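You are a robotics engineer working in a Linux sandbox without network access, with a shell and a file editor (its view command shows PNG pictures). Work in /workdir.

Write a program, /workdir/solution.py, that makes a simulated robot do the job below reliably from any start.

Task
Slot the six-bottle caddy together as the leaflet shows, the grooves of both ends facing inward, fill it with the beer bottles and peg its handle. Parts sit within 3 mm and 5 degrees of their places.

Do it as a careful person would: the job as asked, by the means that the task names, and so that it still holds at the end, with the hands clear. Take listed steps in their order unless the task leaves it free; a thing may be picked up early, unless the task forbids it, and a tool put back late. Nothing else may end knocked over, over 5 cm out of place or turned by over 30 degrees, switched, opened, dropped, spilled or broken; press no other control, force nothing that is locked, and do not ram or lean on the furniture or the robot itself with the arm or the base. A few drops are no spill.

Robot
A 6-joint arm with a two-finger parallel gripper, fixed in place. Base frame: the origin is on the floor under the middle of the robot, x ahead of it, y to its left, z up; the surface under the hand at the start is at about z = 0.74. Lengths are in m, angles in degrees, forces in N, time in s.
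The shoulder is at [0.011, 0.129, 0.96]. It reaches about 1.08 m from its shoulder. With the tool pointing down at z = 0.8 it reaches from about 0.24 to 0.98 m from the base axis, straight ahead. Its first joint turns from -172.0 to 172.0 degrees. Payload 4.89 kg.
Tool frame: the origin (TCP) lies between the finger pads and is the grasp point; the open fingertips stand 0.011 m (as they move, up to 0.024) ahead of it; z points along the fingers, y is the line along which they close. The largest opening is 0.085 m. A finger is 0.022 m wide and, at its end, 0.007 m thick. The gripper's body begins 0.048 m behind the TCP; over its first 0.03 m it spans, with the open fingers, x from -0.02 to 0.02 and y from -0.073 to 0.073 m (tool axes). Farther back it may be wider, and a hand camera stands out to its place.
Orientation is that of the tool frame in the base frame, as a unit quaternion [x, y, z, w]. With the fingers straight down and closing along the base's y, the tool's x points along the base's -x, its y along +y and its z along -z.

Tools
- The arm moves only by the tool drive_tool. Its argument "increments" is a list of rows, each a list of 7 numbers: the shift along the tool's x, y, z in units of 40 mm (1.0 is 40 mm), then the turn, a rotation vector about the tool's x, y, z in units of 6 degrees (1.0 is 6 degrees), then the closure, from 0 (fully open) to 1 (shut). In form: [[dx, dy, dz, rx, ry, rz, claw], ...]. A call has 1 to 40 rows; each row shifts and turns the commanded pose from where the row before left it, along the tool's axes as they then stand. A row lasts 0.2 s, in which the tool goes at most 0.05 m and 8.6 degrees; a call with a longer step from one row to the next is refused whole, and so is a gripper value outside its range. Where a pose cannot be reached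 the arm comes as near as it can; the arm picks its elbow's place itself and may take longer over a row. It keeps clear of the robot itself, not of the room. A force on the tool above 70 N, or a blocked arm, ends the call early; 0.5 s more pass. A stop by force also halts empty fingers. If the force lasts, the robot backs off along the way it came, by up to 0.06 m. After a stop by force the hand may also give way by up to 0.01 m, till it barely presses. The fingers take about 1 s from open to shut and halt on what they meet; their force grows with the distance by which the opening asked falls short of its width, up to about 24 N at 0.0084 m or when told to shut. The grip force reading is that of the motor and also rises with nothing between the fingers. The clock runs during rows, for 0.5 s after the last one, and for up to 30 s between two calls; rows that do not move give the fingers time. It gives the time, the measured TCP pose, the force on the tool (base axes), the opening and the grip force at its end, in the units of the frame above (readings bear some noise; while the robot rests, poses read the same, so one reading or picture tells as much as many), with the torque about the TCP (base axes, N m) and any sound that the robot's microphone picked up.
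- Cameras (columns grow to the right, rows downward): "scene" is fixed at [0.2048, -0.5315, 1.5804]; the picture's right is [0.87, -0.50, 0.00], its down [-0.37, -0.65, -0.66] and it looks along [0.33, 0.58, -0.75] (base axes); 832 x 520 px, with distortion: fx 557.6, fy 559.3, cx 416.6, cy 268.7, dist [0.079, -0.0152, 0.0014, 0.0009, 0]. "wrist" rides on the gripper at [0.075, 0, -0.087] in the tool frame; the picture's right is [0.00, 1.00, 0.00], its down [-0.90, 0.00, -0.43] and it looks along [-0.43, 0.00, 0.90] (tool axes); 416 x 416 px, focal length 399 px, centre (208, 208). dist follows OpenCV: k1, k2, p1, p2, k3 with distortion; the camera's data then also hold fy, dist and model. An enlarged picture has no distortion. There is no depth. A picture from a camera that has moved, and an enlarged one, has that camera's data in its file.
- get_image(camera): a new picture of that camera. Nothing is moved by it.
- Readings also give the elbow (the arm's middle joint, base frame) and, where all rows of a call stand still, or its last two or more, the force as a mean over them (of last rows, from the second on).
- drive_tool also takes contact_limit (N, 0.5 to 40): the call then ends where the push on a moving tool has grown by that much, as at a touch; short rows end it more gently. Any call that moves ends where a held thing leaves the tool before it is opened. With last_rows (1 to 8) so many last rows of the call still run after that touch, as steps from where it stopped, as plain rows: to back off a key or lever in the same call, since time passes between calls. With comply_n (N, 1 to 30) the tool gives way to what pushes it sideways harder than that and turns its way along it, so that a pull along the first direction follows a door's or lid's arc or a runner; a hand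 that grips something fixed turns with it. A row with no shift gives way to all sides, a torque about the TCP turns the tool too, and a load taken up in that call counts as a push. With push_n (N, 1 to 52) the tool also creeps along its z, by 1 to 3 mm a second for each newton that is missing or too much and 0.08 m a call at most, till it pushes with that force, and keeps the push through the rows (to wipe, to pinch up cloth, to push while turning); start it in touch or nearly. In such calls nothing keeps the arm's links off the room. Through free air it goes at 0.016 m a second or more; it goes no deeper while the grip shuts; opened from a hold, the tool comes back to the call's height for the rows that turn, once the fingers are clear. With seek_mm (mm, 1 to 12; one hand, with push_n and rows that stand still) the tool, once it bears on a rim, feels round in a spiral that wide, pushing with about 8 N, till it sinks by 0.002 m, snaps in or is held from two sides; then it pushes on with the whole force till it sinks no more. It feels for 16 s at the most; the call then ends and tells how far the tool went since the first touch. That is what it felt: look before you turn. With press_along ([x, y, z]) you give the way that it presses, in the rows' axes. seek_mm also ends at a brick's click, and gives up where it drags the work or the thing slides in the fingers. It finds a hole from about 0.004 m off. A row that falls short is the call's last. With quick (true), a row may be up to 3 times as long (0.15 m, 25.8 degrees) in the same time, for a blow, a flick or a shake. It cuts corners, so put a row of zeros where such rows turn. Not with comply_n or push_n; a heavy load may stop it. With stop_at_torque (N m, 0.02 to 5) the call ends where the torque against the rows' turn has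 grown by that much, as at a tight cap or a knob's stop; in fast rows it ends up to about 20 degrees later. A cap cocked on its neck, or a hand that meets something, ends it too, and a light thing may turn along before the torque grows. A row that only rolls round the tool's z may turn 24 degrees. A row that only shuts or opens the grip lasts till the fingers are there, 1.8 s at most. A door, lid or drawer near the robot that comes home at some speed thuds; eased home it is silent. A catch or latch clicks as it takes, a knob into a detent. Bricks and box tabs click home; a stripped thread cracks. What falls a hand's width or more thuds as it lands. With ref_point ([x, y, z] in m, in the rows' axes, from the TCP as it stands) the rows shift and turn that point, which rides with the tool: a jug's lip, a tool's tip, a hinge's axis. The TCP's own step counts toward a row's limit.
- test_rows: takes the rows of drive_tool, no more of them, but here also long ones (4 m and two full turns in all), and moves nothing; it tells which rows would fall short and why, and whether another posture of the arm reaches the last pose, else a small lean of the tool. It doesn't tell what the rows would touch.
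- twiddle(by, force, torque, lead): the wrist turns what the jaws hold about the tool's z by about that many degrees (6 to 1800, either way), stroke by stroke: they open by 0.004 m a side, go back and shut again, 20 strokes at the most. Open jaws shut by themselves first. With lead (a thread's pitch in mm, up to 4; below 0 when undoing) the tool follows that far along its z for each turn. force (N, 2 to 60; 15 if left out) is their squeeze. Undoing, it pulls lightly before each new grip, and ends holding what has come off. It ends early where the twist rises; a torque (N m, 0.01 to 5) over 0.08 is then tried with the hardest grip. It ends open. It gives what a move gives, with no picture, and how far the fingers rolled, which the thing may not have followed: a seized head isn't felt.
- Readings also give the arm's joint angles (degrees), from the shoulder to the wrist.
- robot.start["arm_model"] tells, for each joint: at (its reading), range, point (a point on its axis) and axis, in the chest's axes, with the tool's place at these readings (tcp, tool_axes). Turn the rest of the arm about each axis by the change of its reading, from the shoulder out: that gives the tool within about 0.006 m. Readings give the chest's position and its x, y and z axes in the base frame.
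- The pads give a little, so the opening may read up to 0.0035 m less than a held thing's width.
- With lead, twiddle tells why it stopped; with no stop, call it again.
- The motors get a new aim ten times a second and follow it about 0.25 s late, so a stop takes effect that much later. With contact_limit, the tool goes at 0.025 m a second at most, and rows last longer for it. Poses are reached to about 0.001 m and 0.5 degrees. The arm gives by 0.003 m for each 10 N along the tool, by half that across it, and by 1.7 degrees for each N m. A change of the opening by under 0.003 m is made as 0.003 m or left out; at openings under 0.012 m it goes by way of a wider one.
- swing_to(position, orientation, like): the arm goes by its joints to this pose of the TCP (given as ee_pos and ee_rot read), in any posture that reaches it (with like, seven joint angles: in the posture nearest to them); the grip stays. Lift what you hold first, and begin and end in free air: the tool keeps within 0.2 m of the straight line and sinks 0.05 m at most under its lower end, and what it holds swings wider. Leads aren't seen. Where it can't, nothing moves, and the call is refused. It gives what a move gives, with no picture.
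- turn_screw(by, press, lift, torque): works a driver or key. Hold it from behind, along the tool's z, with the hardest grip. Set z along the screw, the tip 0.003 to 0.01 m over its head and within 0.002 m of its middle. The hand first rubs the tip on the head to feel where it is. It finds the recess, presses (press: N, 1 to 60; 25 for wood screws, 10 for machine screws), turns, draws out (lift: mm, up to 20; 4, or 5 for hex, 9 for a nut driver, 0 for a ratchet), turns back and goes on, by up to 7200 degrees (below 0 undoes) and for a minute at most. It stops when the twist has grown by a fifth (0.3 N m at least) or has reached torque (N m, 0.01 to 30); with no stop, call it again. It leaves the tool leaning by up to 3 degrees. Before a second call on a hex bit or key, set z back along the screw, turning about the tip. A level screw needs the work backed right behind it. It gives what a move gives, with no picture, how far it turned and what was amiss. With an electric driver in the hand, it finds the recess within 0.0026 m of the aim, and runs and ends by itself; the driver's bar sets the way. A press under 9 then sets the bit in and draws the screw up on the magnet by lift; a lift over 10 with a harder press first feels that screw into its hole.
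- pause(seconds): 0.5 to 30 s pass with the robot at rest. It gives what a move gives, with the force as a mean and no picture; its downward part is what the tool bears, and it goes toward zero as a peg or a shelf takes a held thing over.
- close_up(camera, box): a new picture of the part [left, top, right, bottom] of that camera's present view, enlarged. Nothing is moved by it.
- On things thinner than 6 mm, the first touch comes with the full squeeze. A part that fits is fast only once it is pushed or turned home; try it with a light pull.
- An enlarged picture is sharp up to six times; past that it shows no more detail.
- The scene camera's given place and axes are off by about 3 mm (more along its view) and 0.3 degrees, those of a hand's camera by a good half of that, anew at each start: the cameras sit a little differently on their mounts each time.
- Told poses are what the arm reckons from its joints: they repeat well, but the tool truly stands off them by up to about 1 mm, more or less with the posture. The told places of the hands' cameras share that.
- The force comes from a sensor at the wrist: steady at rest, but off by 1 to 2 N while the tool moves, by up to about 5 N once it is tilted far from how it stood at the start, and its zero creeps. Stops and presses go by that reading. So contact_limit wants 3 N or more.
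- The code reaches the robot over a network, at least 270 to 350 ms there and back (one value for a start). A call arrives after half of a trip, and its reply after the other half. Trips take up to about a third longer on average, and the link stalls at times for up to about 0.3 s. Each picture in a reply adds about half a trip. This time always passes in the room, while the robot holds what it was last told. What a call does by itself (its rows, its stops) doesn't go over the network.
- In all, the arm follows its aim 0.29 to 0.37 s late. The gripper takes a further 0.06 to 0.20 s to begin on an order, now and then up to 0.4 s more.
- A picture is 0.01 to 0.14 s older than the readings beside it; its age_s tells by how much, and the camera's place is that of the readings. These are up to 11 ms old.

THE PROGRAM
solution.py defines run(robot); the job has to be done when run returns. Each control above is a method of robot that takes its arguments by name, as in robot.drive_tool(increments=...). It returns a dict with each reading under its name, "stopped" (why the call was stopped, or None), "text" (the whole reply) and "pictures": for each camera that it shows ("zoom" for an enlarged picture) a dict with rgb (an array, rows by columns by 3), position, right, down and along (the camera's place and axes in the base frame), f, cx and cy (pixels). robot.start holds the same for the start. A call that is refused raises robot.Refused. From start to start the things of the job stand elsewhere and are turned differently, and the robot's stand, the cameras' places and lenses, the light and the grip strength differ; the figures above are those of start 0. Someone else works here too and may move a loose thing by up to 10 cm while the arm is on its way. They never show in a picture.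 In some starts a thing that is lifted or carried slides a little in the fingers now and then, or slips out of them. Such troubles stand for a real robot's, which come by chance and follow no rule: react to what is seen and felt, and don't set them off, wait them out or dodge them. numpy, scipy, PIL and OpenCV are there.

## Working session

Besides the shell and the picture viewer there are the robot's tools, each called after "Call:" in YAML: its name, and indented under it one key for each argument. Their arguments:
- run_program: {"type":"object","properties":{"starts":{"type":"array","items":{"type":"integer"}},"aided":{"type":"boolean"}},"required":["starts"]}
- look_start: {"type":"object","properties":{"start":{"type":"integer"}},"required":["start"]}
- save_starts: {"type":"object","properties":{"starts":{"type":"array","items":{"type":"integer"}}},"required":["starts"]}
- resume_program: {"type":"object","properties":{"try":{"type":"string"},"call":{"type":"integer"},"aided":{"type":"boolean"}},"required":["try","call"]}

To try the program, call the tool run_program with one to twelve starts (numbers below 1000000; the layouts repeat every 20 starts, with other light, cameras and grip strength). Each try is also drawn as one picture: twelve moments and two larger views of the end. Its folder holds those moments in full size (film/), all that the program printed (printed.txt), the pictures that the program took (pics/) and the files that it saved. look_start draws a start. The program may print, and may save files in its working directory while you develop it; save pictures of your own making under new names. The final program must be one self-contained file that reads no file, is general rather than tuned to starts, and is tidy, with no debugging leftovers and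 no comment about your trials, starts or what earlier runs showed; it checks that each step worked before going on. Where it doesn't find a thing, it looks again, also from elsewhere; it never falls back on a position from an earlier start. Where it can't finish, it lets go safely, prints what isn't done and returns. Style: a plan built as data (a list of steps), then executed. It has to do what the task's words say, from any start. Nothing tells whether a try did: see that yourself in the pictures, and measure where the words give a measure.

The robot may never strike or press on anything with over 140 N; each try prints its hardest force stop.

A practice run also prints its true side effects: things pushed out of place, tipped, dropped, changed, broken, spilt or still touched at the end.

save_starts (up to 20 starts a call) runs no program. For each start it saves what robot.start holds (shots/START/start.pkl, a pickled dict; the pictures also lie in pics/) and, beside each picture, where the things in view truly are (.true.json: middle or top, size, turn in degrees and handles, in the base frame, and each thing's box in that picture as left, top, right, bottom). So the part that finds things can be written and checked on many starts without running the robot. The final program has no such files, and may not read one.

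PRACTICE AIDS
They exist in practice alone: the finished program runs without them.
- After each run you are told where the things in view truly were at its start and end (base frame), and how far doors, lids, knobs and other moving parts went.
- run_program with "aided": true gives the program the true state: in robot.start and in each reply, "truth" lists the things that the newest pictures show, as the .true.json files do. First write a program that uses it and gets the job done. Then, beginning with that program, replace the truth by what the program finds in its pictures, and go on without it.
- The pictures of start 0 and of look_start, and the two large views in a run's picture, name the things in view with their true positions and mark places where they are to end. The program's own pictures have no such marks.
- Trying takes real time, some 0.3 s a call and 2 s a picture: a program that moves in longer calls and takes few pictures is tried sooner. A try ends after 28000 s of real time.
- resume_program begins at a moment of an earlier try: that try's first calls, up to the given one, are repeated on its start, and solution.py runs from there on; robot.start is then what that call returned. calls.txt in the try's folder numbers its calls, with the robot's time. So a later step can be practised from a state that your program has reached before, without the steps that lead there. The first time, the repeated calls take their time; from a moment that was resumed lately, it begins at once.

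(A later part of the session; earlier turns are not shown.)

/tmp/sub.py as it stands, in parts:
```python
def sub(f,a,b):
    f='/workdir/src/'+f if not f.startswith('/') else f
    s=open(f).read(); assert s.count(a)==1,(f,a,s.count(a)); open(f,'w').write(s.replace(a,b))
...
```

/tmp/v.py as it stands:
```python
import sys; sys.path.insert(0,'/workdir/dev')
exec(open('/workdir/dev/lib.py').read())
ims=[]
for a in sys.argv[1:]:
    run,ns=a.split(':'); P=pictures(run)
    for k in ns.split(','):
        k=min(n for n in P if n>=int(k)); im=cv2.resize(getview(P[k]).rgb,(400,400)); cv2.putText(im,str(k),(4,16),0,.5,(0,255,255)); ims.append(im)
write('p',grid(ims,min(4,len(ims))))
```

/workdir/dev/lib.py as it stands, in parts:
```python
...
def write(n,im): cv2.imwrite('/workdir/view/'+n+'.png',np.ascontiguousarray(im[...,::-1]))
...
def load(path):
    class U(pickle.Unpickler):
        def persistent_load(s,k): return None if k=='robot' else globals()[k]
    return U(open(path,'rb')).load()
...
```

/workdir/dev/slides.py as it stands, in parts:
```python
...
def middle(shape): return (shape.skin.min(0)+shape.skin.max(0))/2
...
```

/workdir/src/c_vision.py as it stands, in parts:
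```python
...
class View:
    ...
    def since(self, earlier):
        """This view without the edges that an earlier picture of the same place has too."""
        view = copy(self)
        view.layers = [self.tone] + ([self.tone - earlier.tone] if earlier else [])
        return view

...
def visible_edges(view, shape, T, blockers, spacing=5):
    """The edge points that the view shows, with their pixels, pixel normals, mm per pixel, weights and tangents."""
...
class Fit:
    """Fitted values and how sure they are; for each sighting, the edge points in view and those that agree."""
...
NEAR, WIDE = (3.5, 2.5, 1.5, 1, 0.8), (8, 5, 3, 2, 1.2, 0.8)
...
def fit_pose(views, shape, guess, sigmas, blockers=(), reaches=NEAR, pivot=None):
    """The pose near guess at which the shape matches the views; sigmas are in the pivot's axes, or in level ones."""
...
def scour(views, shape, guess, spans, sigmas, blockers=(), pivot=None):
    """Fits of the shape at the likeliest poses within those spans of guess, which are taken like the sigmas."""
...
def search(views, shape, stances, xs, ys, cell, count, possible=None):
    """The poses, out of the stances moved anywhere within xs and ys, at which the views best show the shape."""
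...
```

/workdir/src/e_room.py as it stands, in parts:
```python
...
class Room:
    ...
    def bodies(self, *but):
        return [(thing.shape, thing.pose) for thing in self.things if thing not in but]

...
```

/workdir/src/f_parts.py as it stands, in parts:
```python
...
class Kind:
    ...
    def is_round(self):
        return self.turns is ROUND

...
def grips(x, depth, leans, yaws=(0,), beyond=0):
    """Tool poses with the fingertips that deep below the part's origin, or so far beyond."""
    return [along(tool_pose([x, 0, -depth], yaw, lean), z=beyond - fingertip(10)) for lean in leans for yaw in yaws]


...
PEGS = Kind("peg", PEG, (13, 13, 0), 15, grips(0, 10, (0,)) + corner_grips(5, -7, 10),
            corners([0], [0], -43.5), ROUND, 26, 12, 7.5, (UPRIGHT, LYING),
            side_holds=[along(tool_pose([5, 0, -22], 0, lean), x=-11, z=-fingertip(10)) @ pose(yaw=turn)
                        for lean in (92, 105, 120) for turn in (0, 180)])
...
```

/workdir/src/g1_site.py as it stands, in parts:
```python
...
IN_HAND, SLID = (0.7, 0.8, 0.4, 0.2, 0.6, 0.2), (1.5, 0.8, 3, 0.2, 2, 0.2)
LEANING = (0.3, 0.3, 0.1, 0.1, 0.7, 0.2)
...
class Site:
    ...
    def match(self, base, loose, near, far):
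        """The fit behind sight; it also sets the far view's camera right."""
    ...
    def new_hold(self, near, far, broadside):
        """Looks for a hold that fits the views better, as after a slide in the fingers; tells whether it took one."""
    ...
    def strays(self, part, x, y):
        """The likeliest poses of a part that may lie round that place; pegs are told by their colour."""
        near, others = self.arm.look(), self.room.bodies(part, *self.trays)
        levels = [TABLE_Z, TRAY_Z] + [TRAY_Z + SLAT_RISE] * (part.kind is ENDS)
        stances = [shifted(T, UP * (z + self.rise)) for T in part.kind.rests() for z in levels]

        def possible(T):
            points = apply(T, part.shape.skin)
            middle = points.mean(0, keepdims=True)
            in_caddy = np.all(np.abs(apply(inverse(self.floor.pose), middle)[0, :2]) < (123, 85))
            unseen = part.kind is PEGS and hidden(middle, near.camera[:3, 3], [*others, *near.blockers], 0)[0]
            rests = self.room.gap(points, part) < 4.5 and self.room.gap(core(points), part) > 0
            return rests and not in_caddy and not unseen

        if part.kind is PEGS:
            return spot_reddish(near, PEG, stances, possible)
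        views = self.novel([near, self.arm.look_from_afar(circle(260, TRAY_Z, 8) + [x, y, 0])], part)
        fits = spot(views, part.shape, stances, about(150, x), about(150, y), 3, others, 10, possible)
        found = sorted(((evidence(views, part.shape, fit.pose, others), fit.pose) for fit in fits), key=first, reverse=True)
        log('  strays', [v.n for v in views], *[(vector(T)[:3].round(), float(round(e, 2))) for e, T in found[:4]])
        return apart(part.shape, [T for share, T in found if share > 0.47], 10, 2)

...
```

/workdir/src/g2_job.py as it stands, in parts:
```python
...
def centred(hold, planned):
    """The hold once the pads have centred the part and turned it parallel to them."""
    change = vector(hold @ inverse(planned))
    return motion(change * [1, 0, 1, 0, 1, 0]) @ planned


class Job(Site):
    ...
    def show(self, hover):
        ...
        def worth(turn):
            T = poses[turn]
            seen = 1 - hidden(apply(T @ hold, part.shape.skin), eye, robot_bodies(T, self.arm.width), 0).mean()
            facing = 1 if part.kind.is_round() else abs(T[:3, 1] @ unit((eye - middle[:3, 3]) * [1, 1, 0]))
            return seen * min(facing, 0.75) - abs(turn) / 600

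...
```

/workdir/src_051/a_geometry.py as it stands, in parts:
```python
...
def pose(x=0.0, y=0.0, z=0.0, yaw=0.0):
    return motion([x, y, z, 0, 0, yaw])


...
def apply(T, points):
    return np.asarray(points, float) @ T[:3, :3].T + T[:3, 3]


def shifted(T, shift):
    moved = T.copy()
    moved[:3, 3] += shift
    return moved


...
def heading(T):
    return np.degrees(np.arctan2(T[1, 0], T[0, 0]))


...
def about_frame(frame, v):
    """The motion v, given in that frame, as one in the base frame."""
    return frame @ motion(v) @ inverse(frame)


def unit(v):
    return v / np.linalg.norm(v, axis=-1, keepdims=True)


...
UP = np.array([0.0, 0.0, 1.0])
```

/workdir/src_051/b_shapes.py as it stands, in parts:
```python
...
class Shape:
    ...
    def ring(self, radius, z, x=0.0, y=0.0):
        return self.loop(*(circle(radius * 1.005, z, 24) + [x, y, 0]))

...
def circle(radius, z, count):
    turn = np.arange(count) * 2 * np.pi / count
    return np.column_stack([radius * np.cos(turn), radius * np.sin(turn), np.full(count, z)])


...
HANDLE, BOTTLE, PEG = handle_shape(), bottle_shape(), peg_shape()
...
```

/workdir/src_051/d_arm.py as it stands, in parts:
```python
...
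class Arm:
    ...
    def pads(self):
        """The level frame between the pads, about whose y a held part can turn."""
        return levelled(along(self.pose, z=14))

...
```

View /workdir/view/p.png

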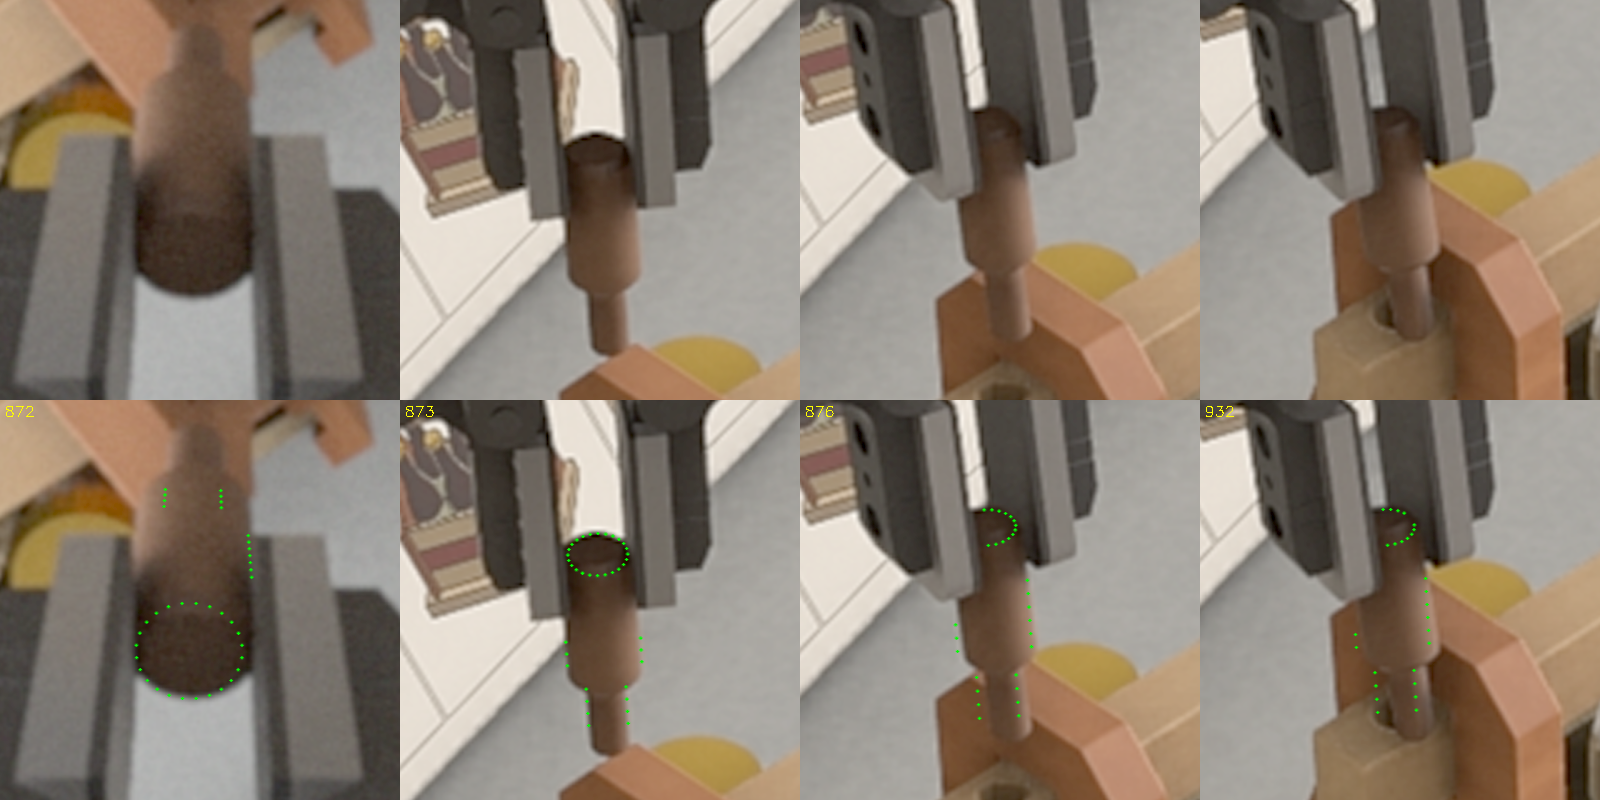

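```bash
cd /workdir; cat /tmp/sub.py; cat > /tmp/pg.py <<'E'
import sys,re; sys.path.insert(0,'/workdir/dev')
exec(open('/workdir/dev/lib.py').read())
def log(*a): pass
mode=sys.argv[1]
if 'S' in mode: PEG.ring(6.3,-28)
if 'T' in mode: PEG.ring(3.1,-43.5)
for run in sys.argv[2:]:
  for R in sorted(glob.glob(f'/workdir/runs/{run}*')):
    txt=open(R+'/log.txt').read(); m=re.search(r'STEP 20 peg call (\d+)',txt)
    if not m: continue
    ns=sorted(int(re.search(r'match(\d+)',f)[1]) for f in glob.glob(R+'/match*.pkl')); ns=[n for n in ns if n>int(m[1])]
    prev=None; out=[]
    for n in ns:
        job,a=load(f'{R}/match{n}.pkl')
        if not job.load or job.load[0].kind is not PEGS: prev=None; continue
        broad=prev is None
        if broad: job.gripped=centred(job.gripped,inverse(PEGS.grips[0])) if 0 else job.gripped
        base,loose,near,far=a; loose=[(t,LEANING if s==LEANING else s) for t,s in loose]
        g0=job.gripped
        s=job.match(base,loose,near,far); nh=job.new_hold(near,far,broad)
        if nh: s=job.match(base,loose,near,far)
        tip=apply(job.load[1],PEGS.tips)[0]; t0=apply(g0,PEGS.tips)[0]
        out.append(f"{n}{'*'*int(nh)} s{s[-1]:.2f} tip {tip[0]:.1f},{tip[2]:.1f} tilt {np.degrees(np.arcsin(job.load[1][0,2])):.0f}"); prev=n
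    print(R[-12:],' | '.join(out))
E
export OMP_NUM_THREADS=1; (python3 /tmp/pg.py - 052_start159 052_start153 052_start154 052_start16 > /tmp/a.txt &  python3 /tmp/pg.py ST 052_start159 052_start153 052_start154 052_start16 > /tmp/b.txt; wait); cat /tmp/a.txt; echo; cat /tmp/b.txt
```

```text
def sub(f,a,b):
    f='/workdir/src/'+f if not f.startswith('/') else f
    s=open(f).read(); assert s.count(a)==1,(f,a,s.count(a)); open(f,'w').write(s.replace(a,b))
def cut(f,a,b,new):
    f='/workdir/src/'+f
    s=open(f).read(); i=s.index(a); j=s.index(b,i) if b else len(s); open(f,'w').write(s[:i]+new+s[j:])
052_start159 872* s0.83 tip -5.9,61.7 tilt 7 | 875 s0.71 tip -5.9,60.9 tilt 8 | 883 s0.64 tip -6.0,60.9 tilt 8 | 890 s0.68 tip -5.9,60.8 tilt 8 | 897 s0.71 tip -6.0,60.9 tilt 8 | 905 s0.64 tip -5.9,60.8 tilt 8 | 915 s0.72 tip -5.9,60.8 tilt 8 | 923 s0.58 tip -6.0,60.8 tilt 8 | 931 s0.60 tip -6.1,60.8 tilt 8
052_start153 790* s0.85 tip 0.1,58.8 tilt -1 | 793 s0.86 tip 0.3,58.5 tilt -1 | 857 s0.84 tip 18.8,47.5 tilt -47 | 860 s0.87 tip 19.0,47.5 tilt -47
052_start154 773* s0.93 tip 1.5,58.5 tilt -3 | 776 s0.82 tip 1.5,58.4 tilt -3 | 801 s0.92 tip 1.7,58.2 tilt -3 | 804 s0.94 tip 1.6,58.3 tilt -3 | 810 s0.92 tip 1.6,58.2 tilt -3
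052_start160 778 s0.90 tip -0.2,57.5 tilt 0 | 781 s0.70 tip -0.1,57.4 tilt 0 | 833 s0.86 tip -0.0,57.7 tilt -0 | 836 s0.84 tip 0.4,57.8 tilt -0
052_start161 781* s0.92 tip 0.7,59.3 tilt -2 | 784 s0.95 tip 0.7,59.2 tilt -2 | 812 s0.91 tip 0.9,58.3 tilt -2 | 815 s0.89 tip 0.9,58.3 tilt -2
052_start162 860 s0.94 tip 0.6,57.0 tilt -0 | 863 s0.87 tip 0.8,57.0 tilt -0 | 887 s0.90 tip -0.1,57.9 tilt 0 | 890 s0.85 tip 0.1,57.9 tilt -0

052_start159 872 s0.75 tip -5.8,60.9 tilt 8 | 875 s0.69 tip -5.5,60.9 tilt 8 | 883 s0.65 tip -5.6,60.9 tilt 8 | 890 s0.65 tip -5.6,60.8 tilt 8 | 897 s0.63 tip -5.9,60.9 tilt 8 | 905 s0.60 tip -6.0,60.8 tilt 8 | 915 s0.62 tip -5.6,60.8 tilt 8 | 923 s0.53 tip -5.6,60.8 tilt 8 | 931 s0.59 tip -6.2,60.8 tilt 8
052_start153 790* s0.80 tip 0.1,58.5 tilt -0 | 793 s0.80 tip 0.4,58.5 tilt -1 | 857 s0.84 tip 18.0,47.8 tilt -47 | 860 s0.72 tip 18.1,48.0 tilt -47
052_start154 773* s0.83 tip -0.0,58.0 tilt -0 | 776* s0.88 tip 0.4,57.0 tilt 0 | 801* s0.84 tip 0.3,56.7 tilt 0 | 804 s0.78 tip 1.2,58.3 tilt -2 | 810 s0.74 tip 0.1,58.3 tilt -2
052_start160 778* s0.79 tip -0.3,57.1 tilt 0 | 781* s0.88 tip 0.4,56.1 tilt 1 | 833* s0.79 tip -0.1,57.2 tilt 0 | 836 s0.81 tip -0.3,57.7 tilt -0
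052_start161 781 s0.82 tip -0.4,59.3 tilt -1 | 784 s0.80 tip -0.4,59.4 tilt -1 | 812* s0.85 tip 0.5,56.3 tilt 0 | 815* s0.86 tip 0.9,55.9 tilt 0
052_start162 860* s0.81 tip 0.7,56.7 tilt -0 | 863 s0.73 tip 0.7,57.0 tilt -0 | 887 s0.89 tip 0.0,57.8 tilt 0 | 890 s0.77 tip 0.1,57.9 tilt 0
```

```bash
cd /workdir; cat > /tmp/pg2.py <<'E'
import sys,re; sys.path.insert(0,'/workdir/dev')
exec(open('/workdir/dev/lib.py').read())
def log(*a): pass
mode=sys.argv[1]
if 'S' in mode: PEG.ring(6.3,-28)
if 'T' in mode: PEG.ring(3.1,-43.5)
R=glob.glob(f'/workdir/runs/{sys.argv[2]}*')[0]; ims=[]
for n in map(int,sys.argv[3:]):
    job,a=load(f'{R}/match{n}.pkl'); base,loose,near,far=a; loose=[(t,LEANING if s==LEANING else s) for t,s in loose]
    s=job.match(base,loose,near,far); part=job.load[0]; pads=job.arm.pads()
    views, others = (near, far.since(job.backdrop)), job.room.bodies(part)
    now = fit_pose(views, part.shape, part.pose, IN_HAND, others, NEAR[-1:], pads)
    fs=scour(views, part.shape, part.pose, (4,0,20,0,20,0), SLID, others, pads)
    for f in [now]+fs:
        h=inverse(job.arm.pose)@f.pose; print(n,apply(h,PEGS.tips)[0],'tilt %.1f'%np.degrees(np.arcsin(h[0,2])),f.agreed,f.shown)
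    best=max(fs,key=Fit.merit); col=[]
    for v in (near,far):
        pts=visible_edges(v,PEG,best.pose,others)[1]; c=pts.mean(0); h=int(max(np.ptp(pts,axis=0).max()*0.9,60))
        x0,y0=int(c[0]-h),int(c[1]-h); k=400/(2*h)
        M=np.array([[k,0,-x0*k+0.5*k-0.5],[0,k,-y0*k+0.5*k-0.5]]); im=cv2.warpAffine(v.rgb,M,(400,400),flags=cv2.INTER_CUBIC)
        im=(255*(im/255.)**0.6).astype(np.uint8)
        for p in pts: cv2.circle(im,(int(((p[0]-x0)*k-.5)*16),int(((p[1]-y0)*k-.5)*16)),16,(0,255,0),-1,cv2.LINE_AA,4)
        col.append(im)
    ims.append(np.vstack(col))
write('p',np.hstack(ims))
E
python3 /tmp/pg2.py - 052_start159 872 875 931;echo;  python3 /tmp/pg2.py ST 052_start159 872 875 931
```

```text
872 [-6.01 -0.54 60.87] tilt 8.2 [30.23 36.84] [39. 38.]
872 [-8.75 -0.43 62.43] tilt 8.8 [24.43 34.88] [40. 38.]
872 [-6.34 -0.5  61.7 ] tilt 7.2 [33.18 33.95] [39. 38.]
875 [-5.85 -0.57 60.82] tilt 8.2 [31.01 20.96] [40. 31.]
875 [-6.05 -0.36 60.66] tilt 7.1 [26.95 20.52] [38. 31.]
931 [-6.04 -0.59 60.81] tilt 8.2 [31.14 13.  ] [38. 31.]
931 [-9.75  0.   43.21] tilt 28.3 [20.73 10.89] [24. 33.]

872 [-5.72 -0.39 60.82] tilt 7.9 [46.09 61.72] [71. 71.]
872 [-6.35 -0.28 62.15] tilt 6.4 [42.96 61.12] [72. 72.]
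875 [-5.41 -0.6  60.84] tilt 7.7 [51.71 44.12] [73. 64.]
875 [-10.59  -0.04  46.03] tilt 27.0 [27.93 24.62] [34. 60.]
931 [-6.18 -0.57 60.82] tilt 8.4 [37.64 22.03] [54. 47.]
931 [-9.68 -0.02 43.75] tilt 27.8 [29.23 23.71] [34. 60.]
931 [-17.78   0.13  59.13] tilt 23.5 [29.4  29.39] [42. 62.]
```

View /workdir/view/p.png

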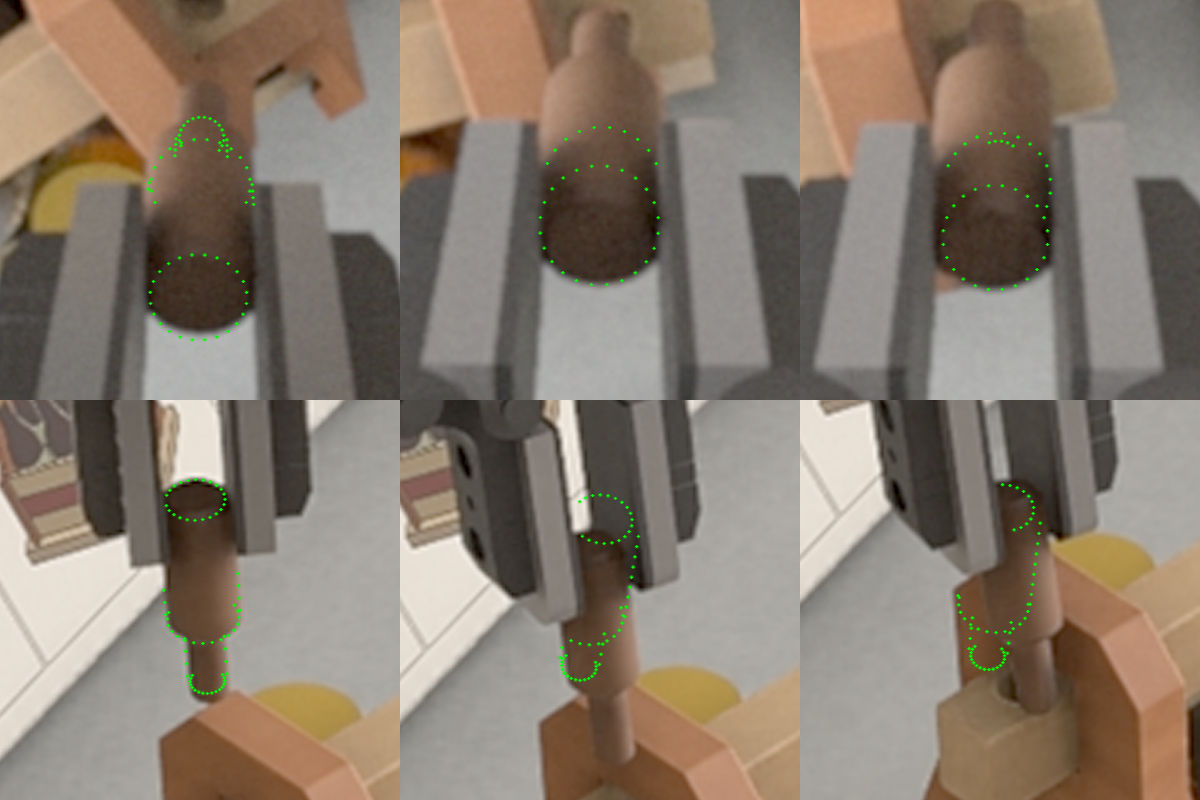

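```bash
cd /workdir; cat > /tmp/pg3.py <<'E'
import sys,re; sys.path.insert(0,'/workdir/dev')
exec(open('/workdir/dev/lib.py').read())
def log(*a): pass
mode=sys.argv[1]
if 'S' in mode: PEG.ring(6.3,-28)
if 'T' in mode: PEG.ring(3.1,-43.5)
R=glob.glob(f'/workdir/runs/{sys.argv[2]}*')[0]; ims=[]
for n in map(int,sys.argv[3:]):
    job,a=load(f'{R}/match{n}.pkl'); base,loose,near,far=a; loose=[(t,LEANING if s==LEANING else s) for t,s in loose]
    s=job.match(base,loose,near,far); part=job.load[0]; pads=job.arm.pads()
    views, others = (near, far.since(job.backdrop)), job.room.bodies(part)
    top=pose(*part.pose[:3,3],heading(pads)); t0=np.degrees(np.arcsin(job.load[1][0,2])); out=[]
    for tilt in range(-6,11,2):
        g=about_frame(top,[0,0,0,0,-(tilt-t0),0])@part.pose
        h=inverse(job.arm.pose)@g
        if abs(np.degrees(np.arcsin(h[0,2]))-tilt)>0.5: g=about_frame(top,[0,0,0,0,(tilt-t0),0])@part.pose
        f=max((fit_pose(views,PEG,shifted(g,UP*dz),(1.5,.8,2,0,0,0),others,NEAR[1:],pads) for dz in (0,-1.5,-3)),key=Fit.merit)
        h=inverse(job.arm.pose)@f.pose; out.append('%d:%.0f+%.0f/%.0f+%.0f z%.1f'%(tilt,*f.agreed,*f.shown,apply(h,PEGS.tips)[0,2]))
    print(n,' '.join(out))
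E
python3 /tmp/pg3.py - 052_start159 872 875 931;echo;  python3 /tmp/pg3.py ST 052_start159 872 875 931
```

```text
872 -6:33+30/41+42 z59.9 -4:32+28/39+42 z60.6 -2:32+27/39+39 z60.6 0:34+31/40+39 z61.2 2:33+33/39+38 z61.4 4:30+35/38+39 z61.8 6:30+36/39+38 z61.7 8:29+37/38+38 z60.9 10:27+36/37+37 z61.1
875 -6:38+20/43+33 z62.6 -4:38+24/40+34 z62.7 -2:39+26/41+34 z62.5 0:36+27/39+32 z60.6 2:37+27/40+32 z60.9 4:31+26/40+32 z60.6 6:31+25/40+31 z60.4 8:30+25/39+31 z60.5 10:30+24/38+31 z60.1
931 -6:39+28/42+34 z61.7 -4:34+29/38+32 z60.1 -2:34+30/38+32 z60.0 0:33+30/40+32 z59.8 2:34+27/41+32 z60.0 4:32+24/40+30 z60.1 6:33+16/39+30 z60.0 8:33+15/40+30 z60.2 10:33+15/38+29 z60.4

872 -6:51+47/76+75 z60.5 -4:53+43/73+75 z60.9 -2:44+41/72+71 z60.7 0:62+43/72+70 z61.2 2:61+51/73+70 z60.7 4:53+56/72+70 z60.6 6:47+62/68+71 z60.0 8:45+63/70+71 z60.9 10:37+65/69+70 z61.0
875 -6:58+25/74+67 z59.3 -4:54+26/72+67 z60.0 -2:63+44/74+68 z62.2 0:62+45/74+68 z62.2 2:55+47/72+66 z60.2 4:47+50/72+66 z60.5 6:55+36/75+65 z61.7 8:53+44/73+63 z60.7 10:48+50/72+63 z59.6
931 -6:63+37/70+59 z63.1 -4:60+56/71+66 z59.3 -2:58+53/71+66 z59.5 0:51+57/73+67 z59.7 2:45+54/73+68 z59.7 4:34+52/70+64 z59.4 6:45+34/62+54 z60.1 8:39+27/55+46 z59.9 10:40+25/53+46 z60.0
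```

```bash
cd /workdir; cat > /tmp/e.py <<'E'
exec(open('/tmp/sub.py').read())
sub('g2_job.py',"facing = 1 if part.kind.is_round() else abs(T[:3, 1] @ unit((eye - middle[:3, 3]) * [1, 1, 0]))","facing = abs(T[:3, 1] @ unit((eye - middle[:3, 3]) * [1, 1, 0]))")
sub('g1_site.py',"                if part.kind is PEGS:\n                    share","                if part.kind is PEGS and part.base is not self.floor:\n                    share")
E
python3 /tmp/e.py; for s in 134 152 157; do echo == $s; awk '/^DROP/{p=1} p' runs/052_start$s/log.txt | grep -E "^(STEP|TROUBLE|DROP|GAVE|  confirm|  strays|  choose)" | cut -c1-200 | tail -42; done
```

```text
== 134
DROP 6 [ -0.64  -3.92 170.37]
TROUBLE 173 Missing('the red slat slipped out of the fingers')
  confirm [181, 183, 185] [674.23 397.26 778.44  -2.23  -5.11   1.36] [0.76 0.5  0.78] 0.26
  confirm [187, 189, 191] [688.17 399.85 779.36  -3.87   0.05  -1.37] [0.68 0.44 0.68] 0.48
  strays [193, 194] (array([684., 394., 788.]), 0.9) (array([684., 394., 788.]), 0.89) (array([663., 393., 788.]), 0.76) (array([687., 390., 763.]), 0.45)
  confirm [196, 198, 200] [684.09 394.58 788.63   0.     0.     2.84] [0.95 0.75 0.96] 0.98
  choose [684.09 394.58 788.63] grip [0] roll 20
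TROUBLE 209 Missing('the red slat slipped out of the fingers')
  confirm [217, 219, 221] [679.22 407.98 777.61   2.09  -5.98   0.86] [0.64 0.44 0.61] 0.38
  confirm [223, 225, 227] [688.31 403.46 779.41  -3.45   0.04  -1.39] [0.25 0.22 0.27] 0.18
  strays [229, 230] (array([680., 414., 763.]), 0.94) (array([680., 414., 763.]), 0.94) (array([680., 386., 763.]), 0.85) (array([680., 386., 763.]), 0.85)
  confirm [232, 234, 236] [680.62 386.05 763.64  89.98   2.     2.  ] [0.87 0.95 0.85] 0.92
TROUBLE 236 Awkward('no way to bring the red slat to its place')
  choose [680.62 386.05 763.64] grip [7] roll -160
TROUBLE 244 Missing('the fingers met something at the red slat')
  confirm [254, 256, 258] [680.66 386.19 764.74  86.96   2.1    1.93] [0.89 0.97 0.86] 0.94
TROUBLE 258 Awkward('no way to bring the red slat to its place')
  choose [680.66 386.19 764.74] grip [1] roll -159
TROUBLE 265 Missing('the fingers met something at the red slat')
  confirm [275, 277, 279] [680.65 386.01 763.38  89.42   1.95   2.02] [0.98 0.96 0.97] 0.98
TROUBLE 279 Awkward('no way to bring the red slat to its place')
  confirm [292, 294, 296] [680.43 406.15 763.09  92.65   2.99   2.38] [0.81 0.91 0.85] 0.90
TROUBLE 296 Awkward('no way to bring the red slat to its place')
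  choose [680.43 406.15 763.09] grip [6] roll 19
GAVE UP Missing('the fingers missed the red slat')
== 152
  choose [714.17 238.14 779.47] grip [0] roll 9
DROP 8 [ -5.83  -1.43 129.52]
TROUBLE 251 Missing('the maple slat slipped out of the fingers')
  confirm [259, 261, 263] [710.89 239.75 778.56  -0.03   1.79   1.73] [0.63 0.63 0.61] 0.52
  confirm [265, 267, 269] [715.14 238.5  779.47  -4.12   0.02   0.09] [0.43 0.66 0.38] 0.32
  strays [271, 272] (array([600., 330., 788.]), 0.61) (array([602., 328., 788.]), 0.37) (array([627., 212., 788.]), 0.36) (array([682., 363., 788.]), 0.36)
  confirm [274, 276, 278] [603.02 332.8  788.39   0.     0.    86.76] [0.56 0.57 0.46] 0.11
  confirm [274, 276, 278] [603.56 333.47 795.82   4.13   7.29  87.5 ] [0.61 0.56 0.59] 0.27
  strays [280, 281] (array([599., 341., 788.]), 0.58) (array([595., 321., 788.]), 0.5) (array([681., 362., 788.]), 0.43) (array([596., 326., 788.]), 0.43)
  confirm [283, 285, 287] [602.61 344.82 788.46   0.     0.    87.75] [0.61 0.57 0.55] 0.35
  confirm [283, 285, 287] [601.71 340.99 796.64   7.73  -4.66  88.86] [0.58 0.54 0.75] 0.28
  confirm [289, 291, 293] [600.1  321.91 788.37   0.     0.    82.19] [0.5  0.45 0.65] 0.46
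  confirm [289, 291, 293] [599.32 323.57 781.64  -2.22   0.26  82.11] [0.68 0.63 0.66] 0.53
  strays [295, 296] (array([610.,  41., 788.]), 0.58) (array([611.,  36., 788.]), 0.44) (array([419.,  93., 743.]), 0.31) (array([447.,  93., 743.]), 0.3)
  confirm [298, 300, 302] [613.28  42.07 788.41   0.     0.   100.22] [0.7  0.42 0.41] 0.40
  confirm [298, 300, 302] [614.59  39.2  794.7   -1.42   7.6   98.87] [0.83 0.49 0.4 ] 0.30
  strays [304, 305] (array([984., 372., 743.]), 0.62) (array([1005.,  384.,  743.]), 0.6) (array([961., 398., 768.]), 0.51) (array([973., 394., 768.]), 0.46)
  strays [311, 312] (array([1005.,  385.,  743.]), 0.66) (array([988., 411., 743.]), 0.53) (array([998., 398., 743.]), 0.52) (array([982., 412., 768.]), 0.51)
  strays [318, 319] (array([653., 527., 768.]), 0.37) (array([838., 586., 768.]), 0.36) (array([838., 585., 768.]), 0.35) (array([855., 584., 768.]), 0.33)
  strays [321, 322] (array([447., 469., 743.]), 0.38) (array([418., 469., 743.]), 0.38) (array([708., 533., 768.]), 0.38) (array([655., 531., 768.]), 0.37)
  strays [324, 325] (array([435., 100., 768.]), 0.53) (array([435., 166., 768.]), 0.5) (array([512., 368., 768.]), 0.46) (array([440., 199., 768.]), 0.46)
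  confirm [327, 329, 331] [435.1   95.38 768.39   0.     0.    89.95] [0.63 0.67 0.34] 0.06
  confirm [327, 329, 331] [441.3  103.35 762.37  -8.17  -5.13  89.82] [0.89 0.79 0.32] 0.42
  confirm [333, 335, 337] [435.07 163.42 768.4    0.     0.    89.97] [0.59 0.66 0.24] 0.05
  confirm [333, 335, 337] [441.24 162.8  762.27  -4.56 -10.17  89.82] [0.92 0.86 0.36] 0.36
  strays [339, 340] (array([812., 126., 743.]), 0.39) (array([602.,  44., 788.]), 0.38) (array([630.,  25., 763.]), 0.31) (array([615., 181., 788.]), 0.26)
  strays [342, 343] (array([840., 110., 768.]), 0.42) (array([808., 110., 743.]), 0.38) (array([826.,  56., 768.]), 0.37) (array([835., 103., 743.]), 0.29)
  strays [345, 346] (array([839., 105., 768.]), 0.42) (array([837.,  92., 768.]), 0.39) (array([826., 116., 788.]), 0.36) (array([828., 121., 788.]), 0.32)
  strays [348, 349] (array([836.,  93., 768.]), 0.47) (array([841., 117., 768.]), 0.36) (array([827., 120., 788.]), 0.32) (array([826., 121., 788.]), 0.29)
  strays [351, 352] (array([438., 166., 768.]), 0.45) (array([418., 168., 743.]), 0.38) (array([418.,  50., 743.]), 0.38) (array([418., -17., 743.]), 0.31)
  strays [355, 356] (array([607., 356., 788.]), 0.39) (array([837., 419., 768.]), 0.37) (array([837., 583., 768.]), 0.34) (array([607., 337., 788.]), 0.33)
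  strays [359, 360] (array([598., 390., 788.]), 0.51) (array([602., 389., 788.]), 0.41) (array([448., 344., 768.]), 0.35) (array([550., 370., 763.]), 0.19)
  confirm [362, 364, 366] [602.44 384.73 788.43   0.     0.    87.83] [0.53 0.5  0.57] 0.41
  confirm [362, 364, 366] [602.23 385.41 796.09   3.32   0.26  88.53] [0.49 0.59 0.66] 0.30
  strays [368, 369] (array([507., 352., 763.]), 0.19) (array([418., 252., 743.]), 0.18) (array([535., 351., 763.]), 0.16) (array([478., 157., 743.]), 0.06)
  strays [371, 372] (array([820.,  76., 788.]), 0.48) (array([832.,  99., 768.]), 0.48) (array([826., 102., 788.]), 0.38) (array([821.,  54., 768.]), 0.31)
  confirm [374, 376, 378] [823.31  73.84 788.38   0.     0.    81.21] [0.47 0.49 0.55] 0.37
  confirm [374, 376, 378] [825.3   77.29 782.71  -5.8   -7.6   76.  ] [0.45 0.43 0.65] 0.43
  confirm [380, 382, 384] [828.67  95.01 768.38   0.     0.    76.3 ] [0.69 0.49 0.45] 0.42
  confirm [380, 382, 384] [827.42  97.22 765.31  -8.03  -4.43  76.27] [0.62 0.75 0.61] 0.39
  strays [386, 387] (array([809., 109., 743.]), 0.46) (array([830., 119., 788.]), 0.4) (array([826., 105., 788.]), 0.38) (array([827., 110., 788.]), 0.33)
GAVE UP Lost('the maple slat was not found where it can be taken')
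== 157
  confirm [359, 361] [733.01 728.35 743.78  90.    -0.11  -0.11] [0.92 0.72] 0.62
  confirm [359, 361] [732.84 728.35 743.91  91.79  -0.16  -0.07] [0.92 0.72] 0.59
TROUBLE 361 Awkward('no way to bring the maple slat to its place')
  confirm [370, 372] [732.52 728.13 745.31  89.45  -0.19  -0.05] [0.91 0.71] 0.60
  confirm [374, 376, 378] [654.98 389.31 782.15  10.52  -0.82   1.01] [0.58 0.42 0.54] 0.48
  confirm [380, 382, 384] [658.23 396.23 779.62   3.71   0.1    2.26] [0.2  0.46 0.25] 0.15
  strays [386, 387] (array([737., 754., 743.]), 0.6) (array([730., 727., 769.]), 0.53) (array([736., 729., 743.]), 0.53) (array([736., 756., 743.]), 0.53)
  confirm [389, 391] [733.23 728.18 744.22  90.    -0.05  -0.05] [0.91 0.67] 0.65
  confirm [389, 391] [732.63 727.96 744.99  90.36  -0.06  -0.15] [0.9  0.67] 0.64
  confirm [393, 395] [733.73 731.01 768.59   0.     0.    -0.6 ] [0.5  0.64] 0.36
  confirm [393, 395] [731.45 729.15 775.15  -1.98   3.3    1.77] [0.9 0.5] 0.45
  strays [397, 398] (array([532., 499., 789.]), 0.6) (array([532., 478., 789.]), 0.59) (array([535., 482., 789.]), 0.54) (array([533., 493., 789.]), 0.52)
  confirm [400, 402, 404] [531.69 499.28 788.6    0.     0.    88.05] [0.59 0.59 0.51] 0.45
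  confirm [400, 402, 404] [531.64 501.03 781.54  -0.27  -1.63  88.98] [0.69 0.62 0.55] 0.63
  confirm [406, 408, 410] [531.82 478.18 788.59   0.     0.    88.74] [0.58 0.61 0.55] 0.57
  confirm [406, 408, 410] [531.99 479.24 782.09   1.27  -2.58  89.03] [0.58 0.55 0.65] 0.65
  strays [412, 413] (array([ 674., 1008.,  743.]), 0.64) (array([ 701., 1007.,  743.]), 0.64) (array([ 673., 1007.,  743.]), 0.62) (array([667., 997., 769.]), 0.53)
  strays [415, 416] (array([627., 680., 769.]), 0.37) (array([650., 675., 763.]), 0.22) (array([661., 681., 769.]), 0.21) (array([621., 785., 769.]), 0.18)
  strays [418, 419] (array([733., 748., 743.]), 0.51) (array([733., 720., 743.]), 0.49) (array([546., 538., 763.]), 0.46) (array([727., 728., 769.]), 0.45)
  confirm [421, 423] [732.32 724.7  743.49  89.98  -2.21  -2.21] [0.57 0.55] 0.43
  confirm [421, 423] [731.52 724.92 751.27  89.93  -4.34   1.04] [0.91 0.57] 0.53
  confirm [425, 427] [732.25 724.08 743.55  89.98  -2.41  -2.41] [0.5  0.48] 0.41
  confirm [425, 427] [731.55 724.97 751.51  90.54  -4.56   1.15] [0.9  0.55] 0.53
  strays [429, 430] (array([845., 529., 789.]), 0.42) (array([856., 550., 763.]), 0.36) (array([851., 554., 763.]), 0.32) (array([866., 531., 763.]), 0.29)
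  strays [432, 433] (array([777., 726., 743.]), 0.54) (array([777., 754., 743.]), 0.54) (array([859., 520., 763.]), 0.38) (array([848., 531., 789.]), 0.31)
  confirm [435, 437] [779.45 728.25 743.91  90.    -0.09  -0.09] [0.91 0.63] 0.25
  confirm [435, 437] [779.46 728.25 743.6   92.61  -0.15  -0.08] [0.91 0.64] 0.24
  confirm [439, 441] [779.54 756.17 744.06   0.05 127.26 127.26] [0.91 0.62] 0.22
  confirm [439, 441] [779.19 728.04 744.31  91.43  -0.06  -0.1 ] [0.92 0.64] 0.22
  strays [443, 444] (array([533., 494., 789.]), 0.57) (array([547., 496., 789.]), 0.47) (array([544., 510., 789.]), 0.45) (array([545., 498., 789.]), 0.45)
  confirm [446, 448, 450] [531.72 493.71 788.58   0.     0.    87.97] [0.55 0.66 0.51] 0.48
  confirm [446, 448, 450] [533.07 493.58 781.42   3.64  -0.    88.71] [0.58 0.57 0.7 ] 0.68
  confirm [452, 454, 456] [543.09 493.66 788.6    0.     0.    86.56] [0.56 0.49 0.46] 0.43
  confirm [452, 454, 456] [541.86 495.97 780.84   5.75   4.04  89.83] [0.61 0.6  0.68] 0.20
  strays [458, 459] (array([651., 676., 763.]), 0.32) (array([652., 648., 763.]), 0.23) (array([590., 679., 769.]), 0.2) (array([560., 678., 769.]), 0.19)
  strays [461, 462] (array([536., 507., 789.]), 0.53) (array([544., 498., 789.]), 0.41) (array([530., 484., 789.]), 0.41) (array([530., 517., 789.]), 0.39)
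  confirm [464, 466, 468] [531.54 506.58 788.6    0.     0.    87.96] [0.71 0.67 0.53] 0.52
  confirm [464, 466, 468] [532.03 510.4  784.75  -6.32  -0.59  87.53] [0.69 0.68 0.57] 0.53
  strays [470, 471] (array([869., 524., 763.]), 0.5) (array([856., 549., 763.]), 0.43) (array([848., 527., 763.]), 0.42) (array([862., 545., 769.]), 0.42)
  confirm [473, 475] [ 853.47  550.75  763.43   27.39 -111.93 -111.93] [0.54 0.45] 0.49
  confirm [473, 475] [ 856.21  551.13  760.36   31.35 -110.76 -113.16] [0.56 0.52] 0.49
GAVE UP Lost('the maple slat was not found where it can be taken')
```

```bash
cd /workdir; python3 /tmp/v.py 052_start134:229,232,245,297 052_start152:252,259,271,272 052_start157:374,376,386,387; for s in 157; do awk '/^DROP 8/{p=1} p' runs/052_start$s/log.txt | grep -E "^(STEP|TROUBLE|DROP|GAVE|  confirm|  strays|  choose)" | cut -c1-200 | head -32; done
```

```text
DROP 8 [ -8.25   2.31 140.01]
TROUBLE 272 Missing('the maple slat slipped out of the fingers')
  confirm [280, 282, 284] [643.86 387.28 786.85  11.82   2.36   1.53] [0.58 0.48 0.55] 0.45
  confirm [286, 288, 290] [658.81 394.95 779.67   4.27   0.08   2.19] [0.28 0.43 0.29] 0.19
  strays [292, 293] (array([536., 502., 789.]), 0.59) (array([535., 476., 789.]), 0.53) (array([537., 504., 789.]), 0.5) (array([538., 480., 789.]), 0.49)
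  confirm [295, 297, 299] [532.55 506.11 788.62   0.     0.    88.94] [0.51 0.61 0.54] 0.55
  confirm [295, 297, 299] [533.5  499.77 780.03   0.11  -0.89  87.93] [0.73 0.64 0.6 ] 0.57
  confirm [301, 303, 305] [532.31 479.85 788.64   0.     0.    87.95] [0.5  0.66 0.51] 0.45
  confirm [301, 303, 305] [533.   479.51 781.66   1.48  -1.18  88.67] [0.56 0.6  0.61] 0.52
TROUBLE 305 Awkward('no way to bring the maple slat to its place')
  confirm [313, 315, 317] [529.88 463.45 785.01   5.71  -6.54  89.87] [0.52 0.57 0.76] 0.55
  confirm [319, 321, 323] [654.68 389.88 777.52  11.4   -4.16   0.81] [0.61 0.38 0.66] 0.47
  confirm [325, 327, 329] [659.17 395.14 779.67   3.71   0.06   2.08] [0.28 0.46 0.31] 0.18
  strays [331, 332] (array([518., 539., 763.]), 0.51) (array([548., 564., 763.]), 0.46) (array([546., 527., 763.]), 0.4) (array([530., 535., 789.]), 0.32)
  confirm [334, 336, 338] [515.13 537.93 763.46  70.41 -67.49 -67.49] [0.68 0.58 0.63] 0.37
  confirm [334, 336, 338] [514.45 538.16 757.51  65.42 -62.9  -71.21] [0.64 0.72 0.64] 0.50
  strays [340, 341] (array([533., 478., 789.]), 0.61) (array([538., 447., 789.]), 0.46) (array([532., 495., 789.]), 0.46) (array([533., 492., 789.]), 0.41)
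  confirm [343, 345, 347] [532.07 481.86 788.57   0.     0.    88.09] [0.71 0.68 0.45] 0.59
  confirm [343, 345, 347] [533.19 480.8  780.79   2.76  -0.09  88.48] [0.66 0.63 0.71] 0.66
  strays [349, 350] (array([874., 530., 743.]), 0.48) (array([857., 552., 743.]), 0.47) (array([853., 553., 763.]), 0.43) (array([871., 517., 763.]), 0.42)
  confirm [352, 354] [ 857.91  555.3   743.46   32.07 -108.6  -108.6 ] [0.53 0.41] 0.43
  confirm [352, 354] [869.88 531.94 746.02  79.19  28.2   25.49] [0.56 0.46] 0.46
  strays [356, 357] (array([733., 751., 743.]), 0.72) (array([736., 751., 743.]), 0.44) (array([736., 723., 743.]), 0.44) (array([729., 726., 769.]), 0.44)
  confirm [359, 361] [733.01 728.35 743.78  90.    -0.11  -0.11] [0.92 0.72] 0.62
  confirm [359, 361] [732.84 728.35 743.91  91.79  -0.16  -0.07] [0.92 0.72] 0.59
TROUBLE 361 Awkward('no way to bring the maple slat to its place')
  confirm [370, 372] [732.52 728.13 745.31  89.45  -0.19  -0.05] [0.91 0.71] 0.60
  confirm [374, 376, 378] [654.98 389.31 782.15  10.52  -0.82   1.01] [0.58 0.42 0.54] 0.48
  confirm [380, 382, 384] [658.23 396.23 779.62   3.71   0.1    2.26] [0.2  0.46 0.25] 0.15
  strays [386, 387] (array([737., 754., 743.]), 0.6) (array([730., 727., 769.]), 0.53) (array([736., 729., 743.]), 0.53) (array([736., 756., 743.]), 0.53)
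  confirm [389, 391] [733.23 728.18 744.22  90.    -0.05  -0.05] [0.91 0.67] 0.65
  confirm [389, 391] [732.63 727.96 744.99  90.36  -0.06  -0.15] [0.9  0.67] 0.64
```

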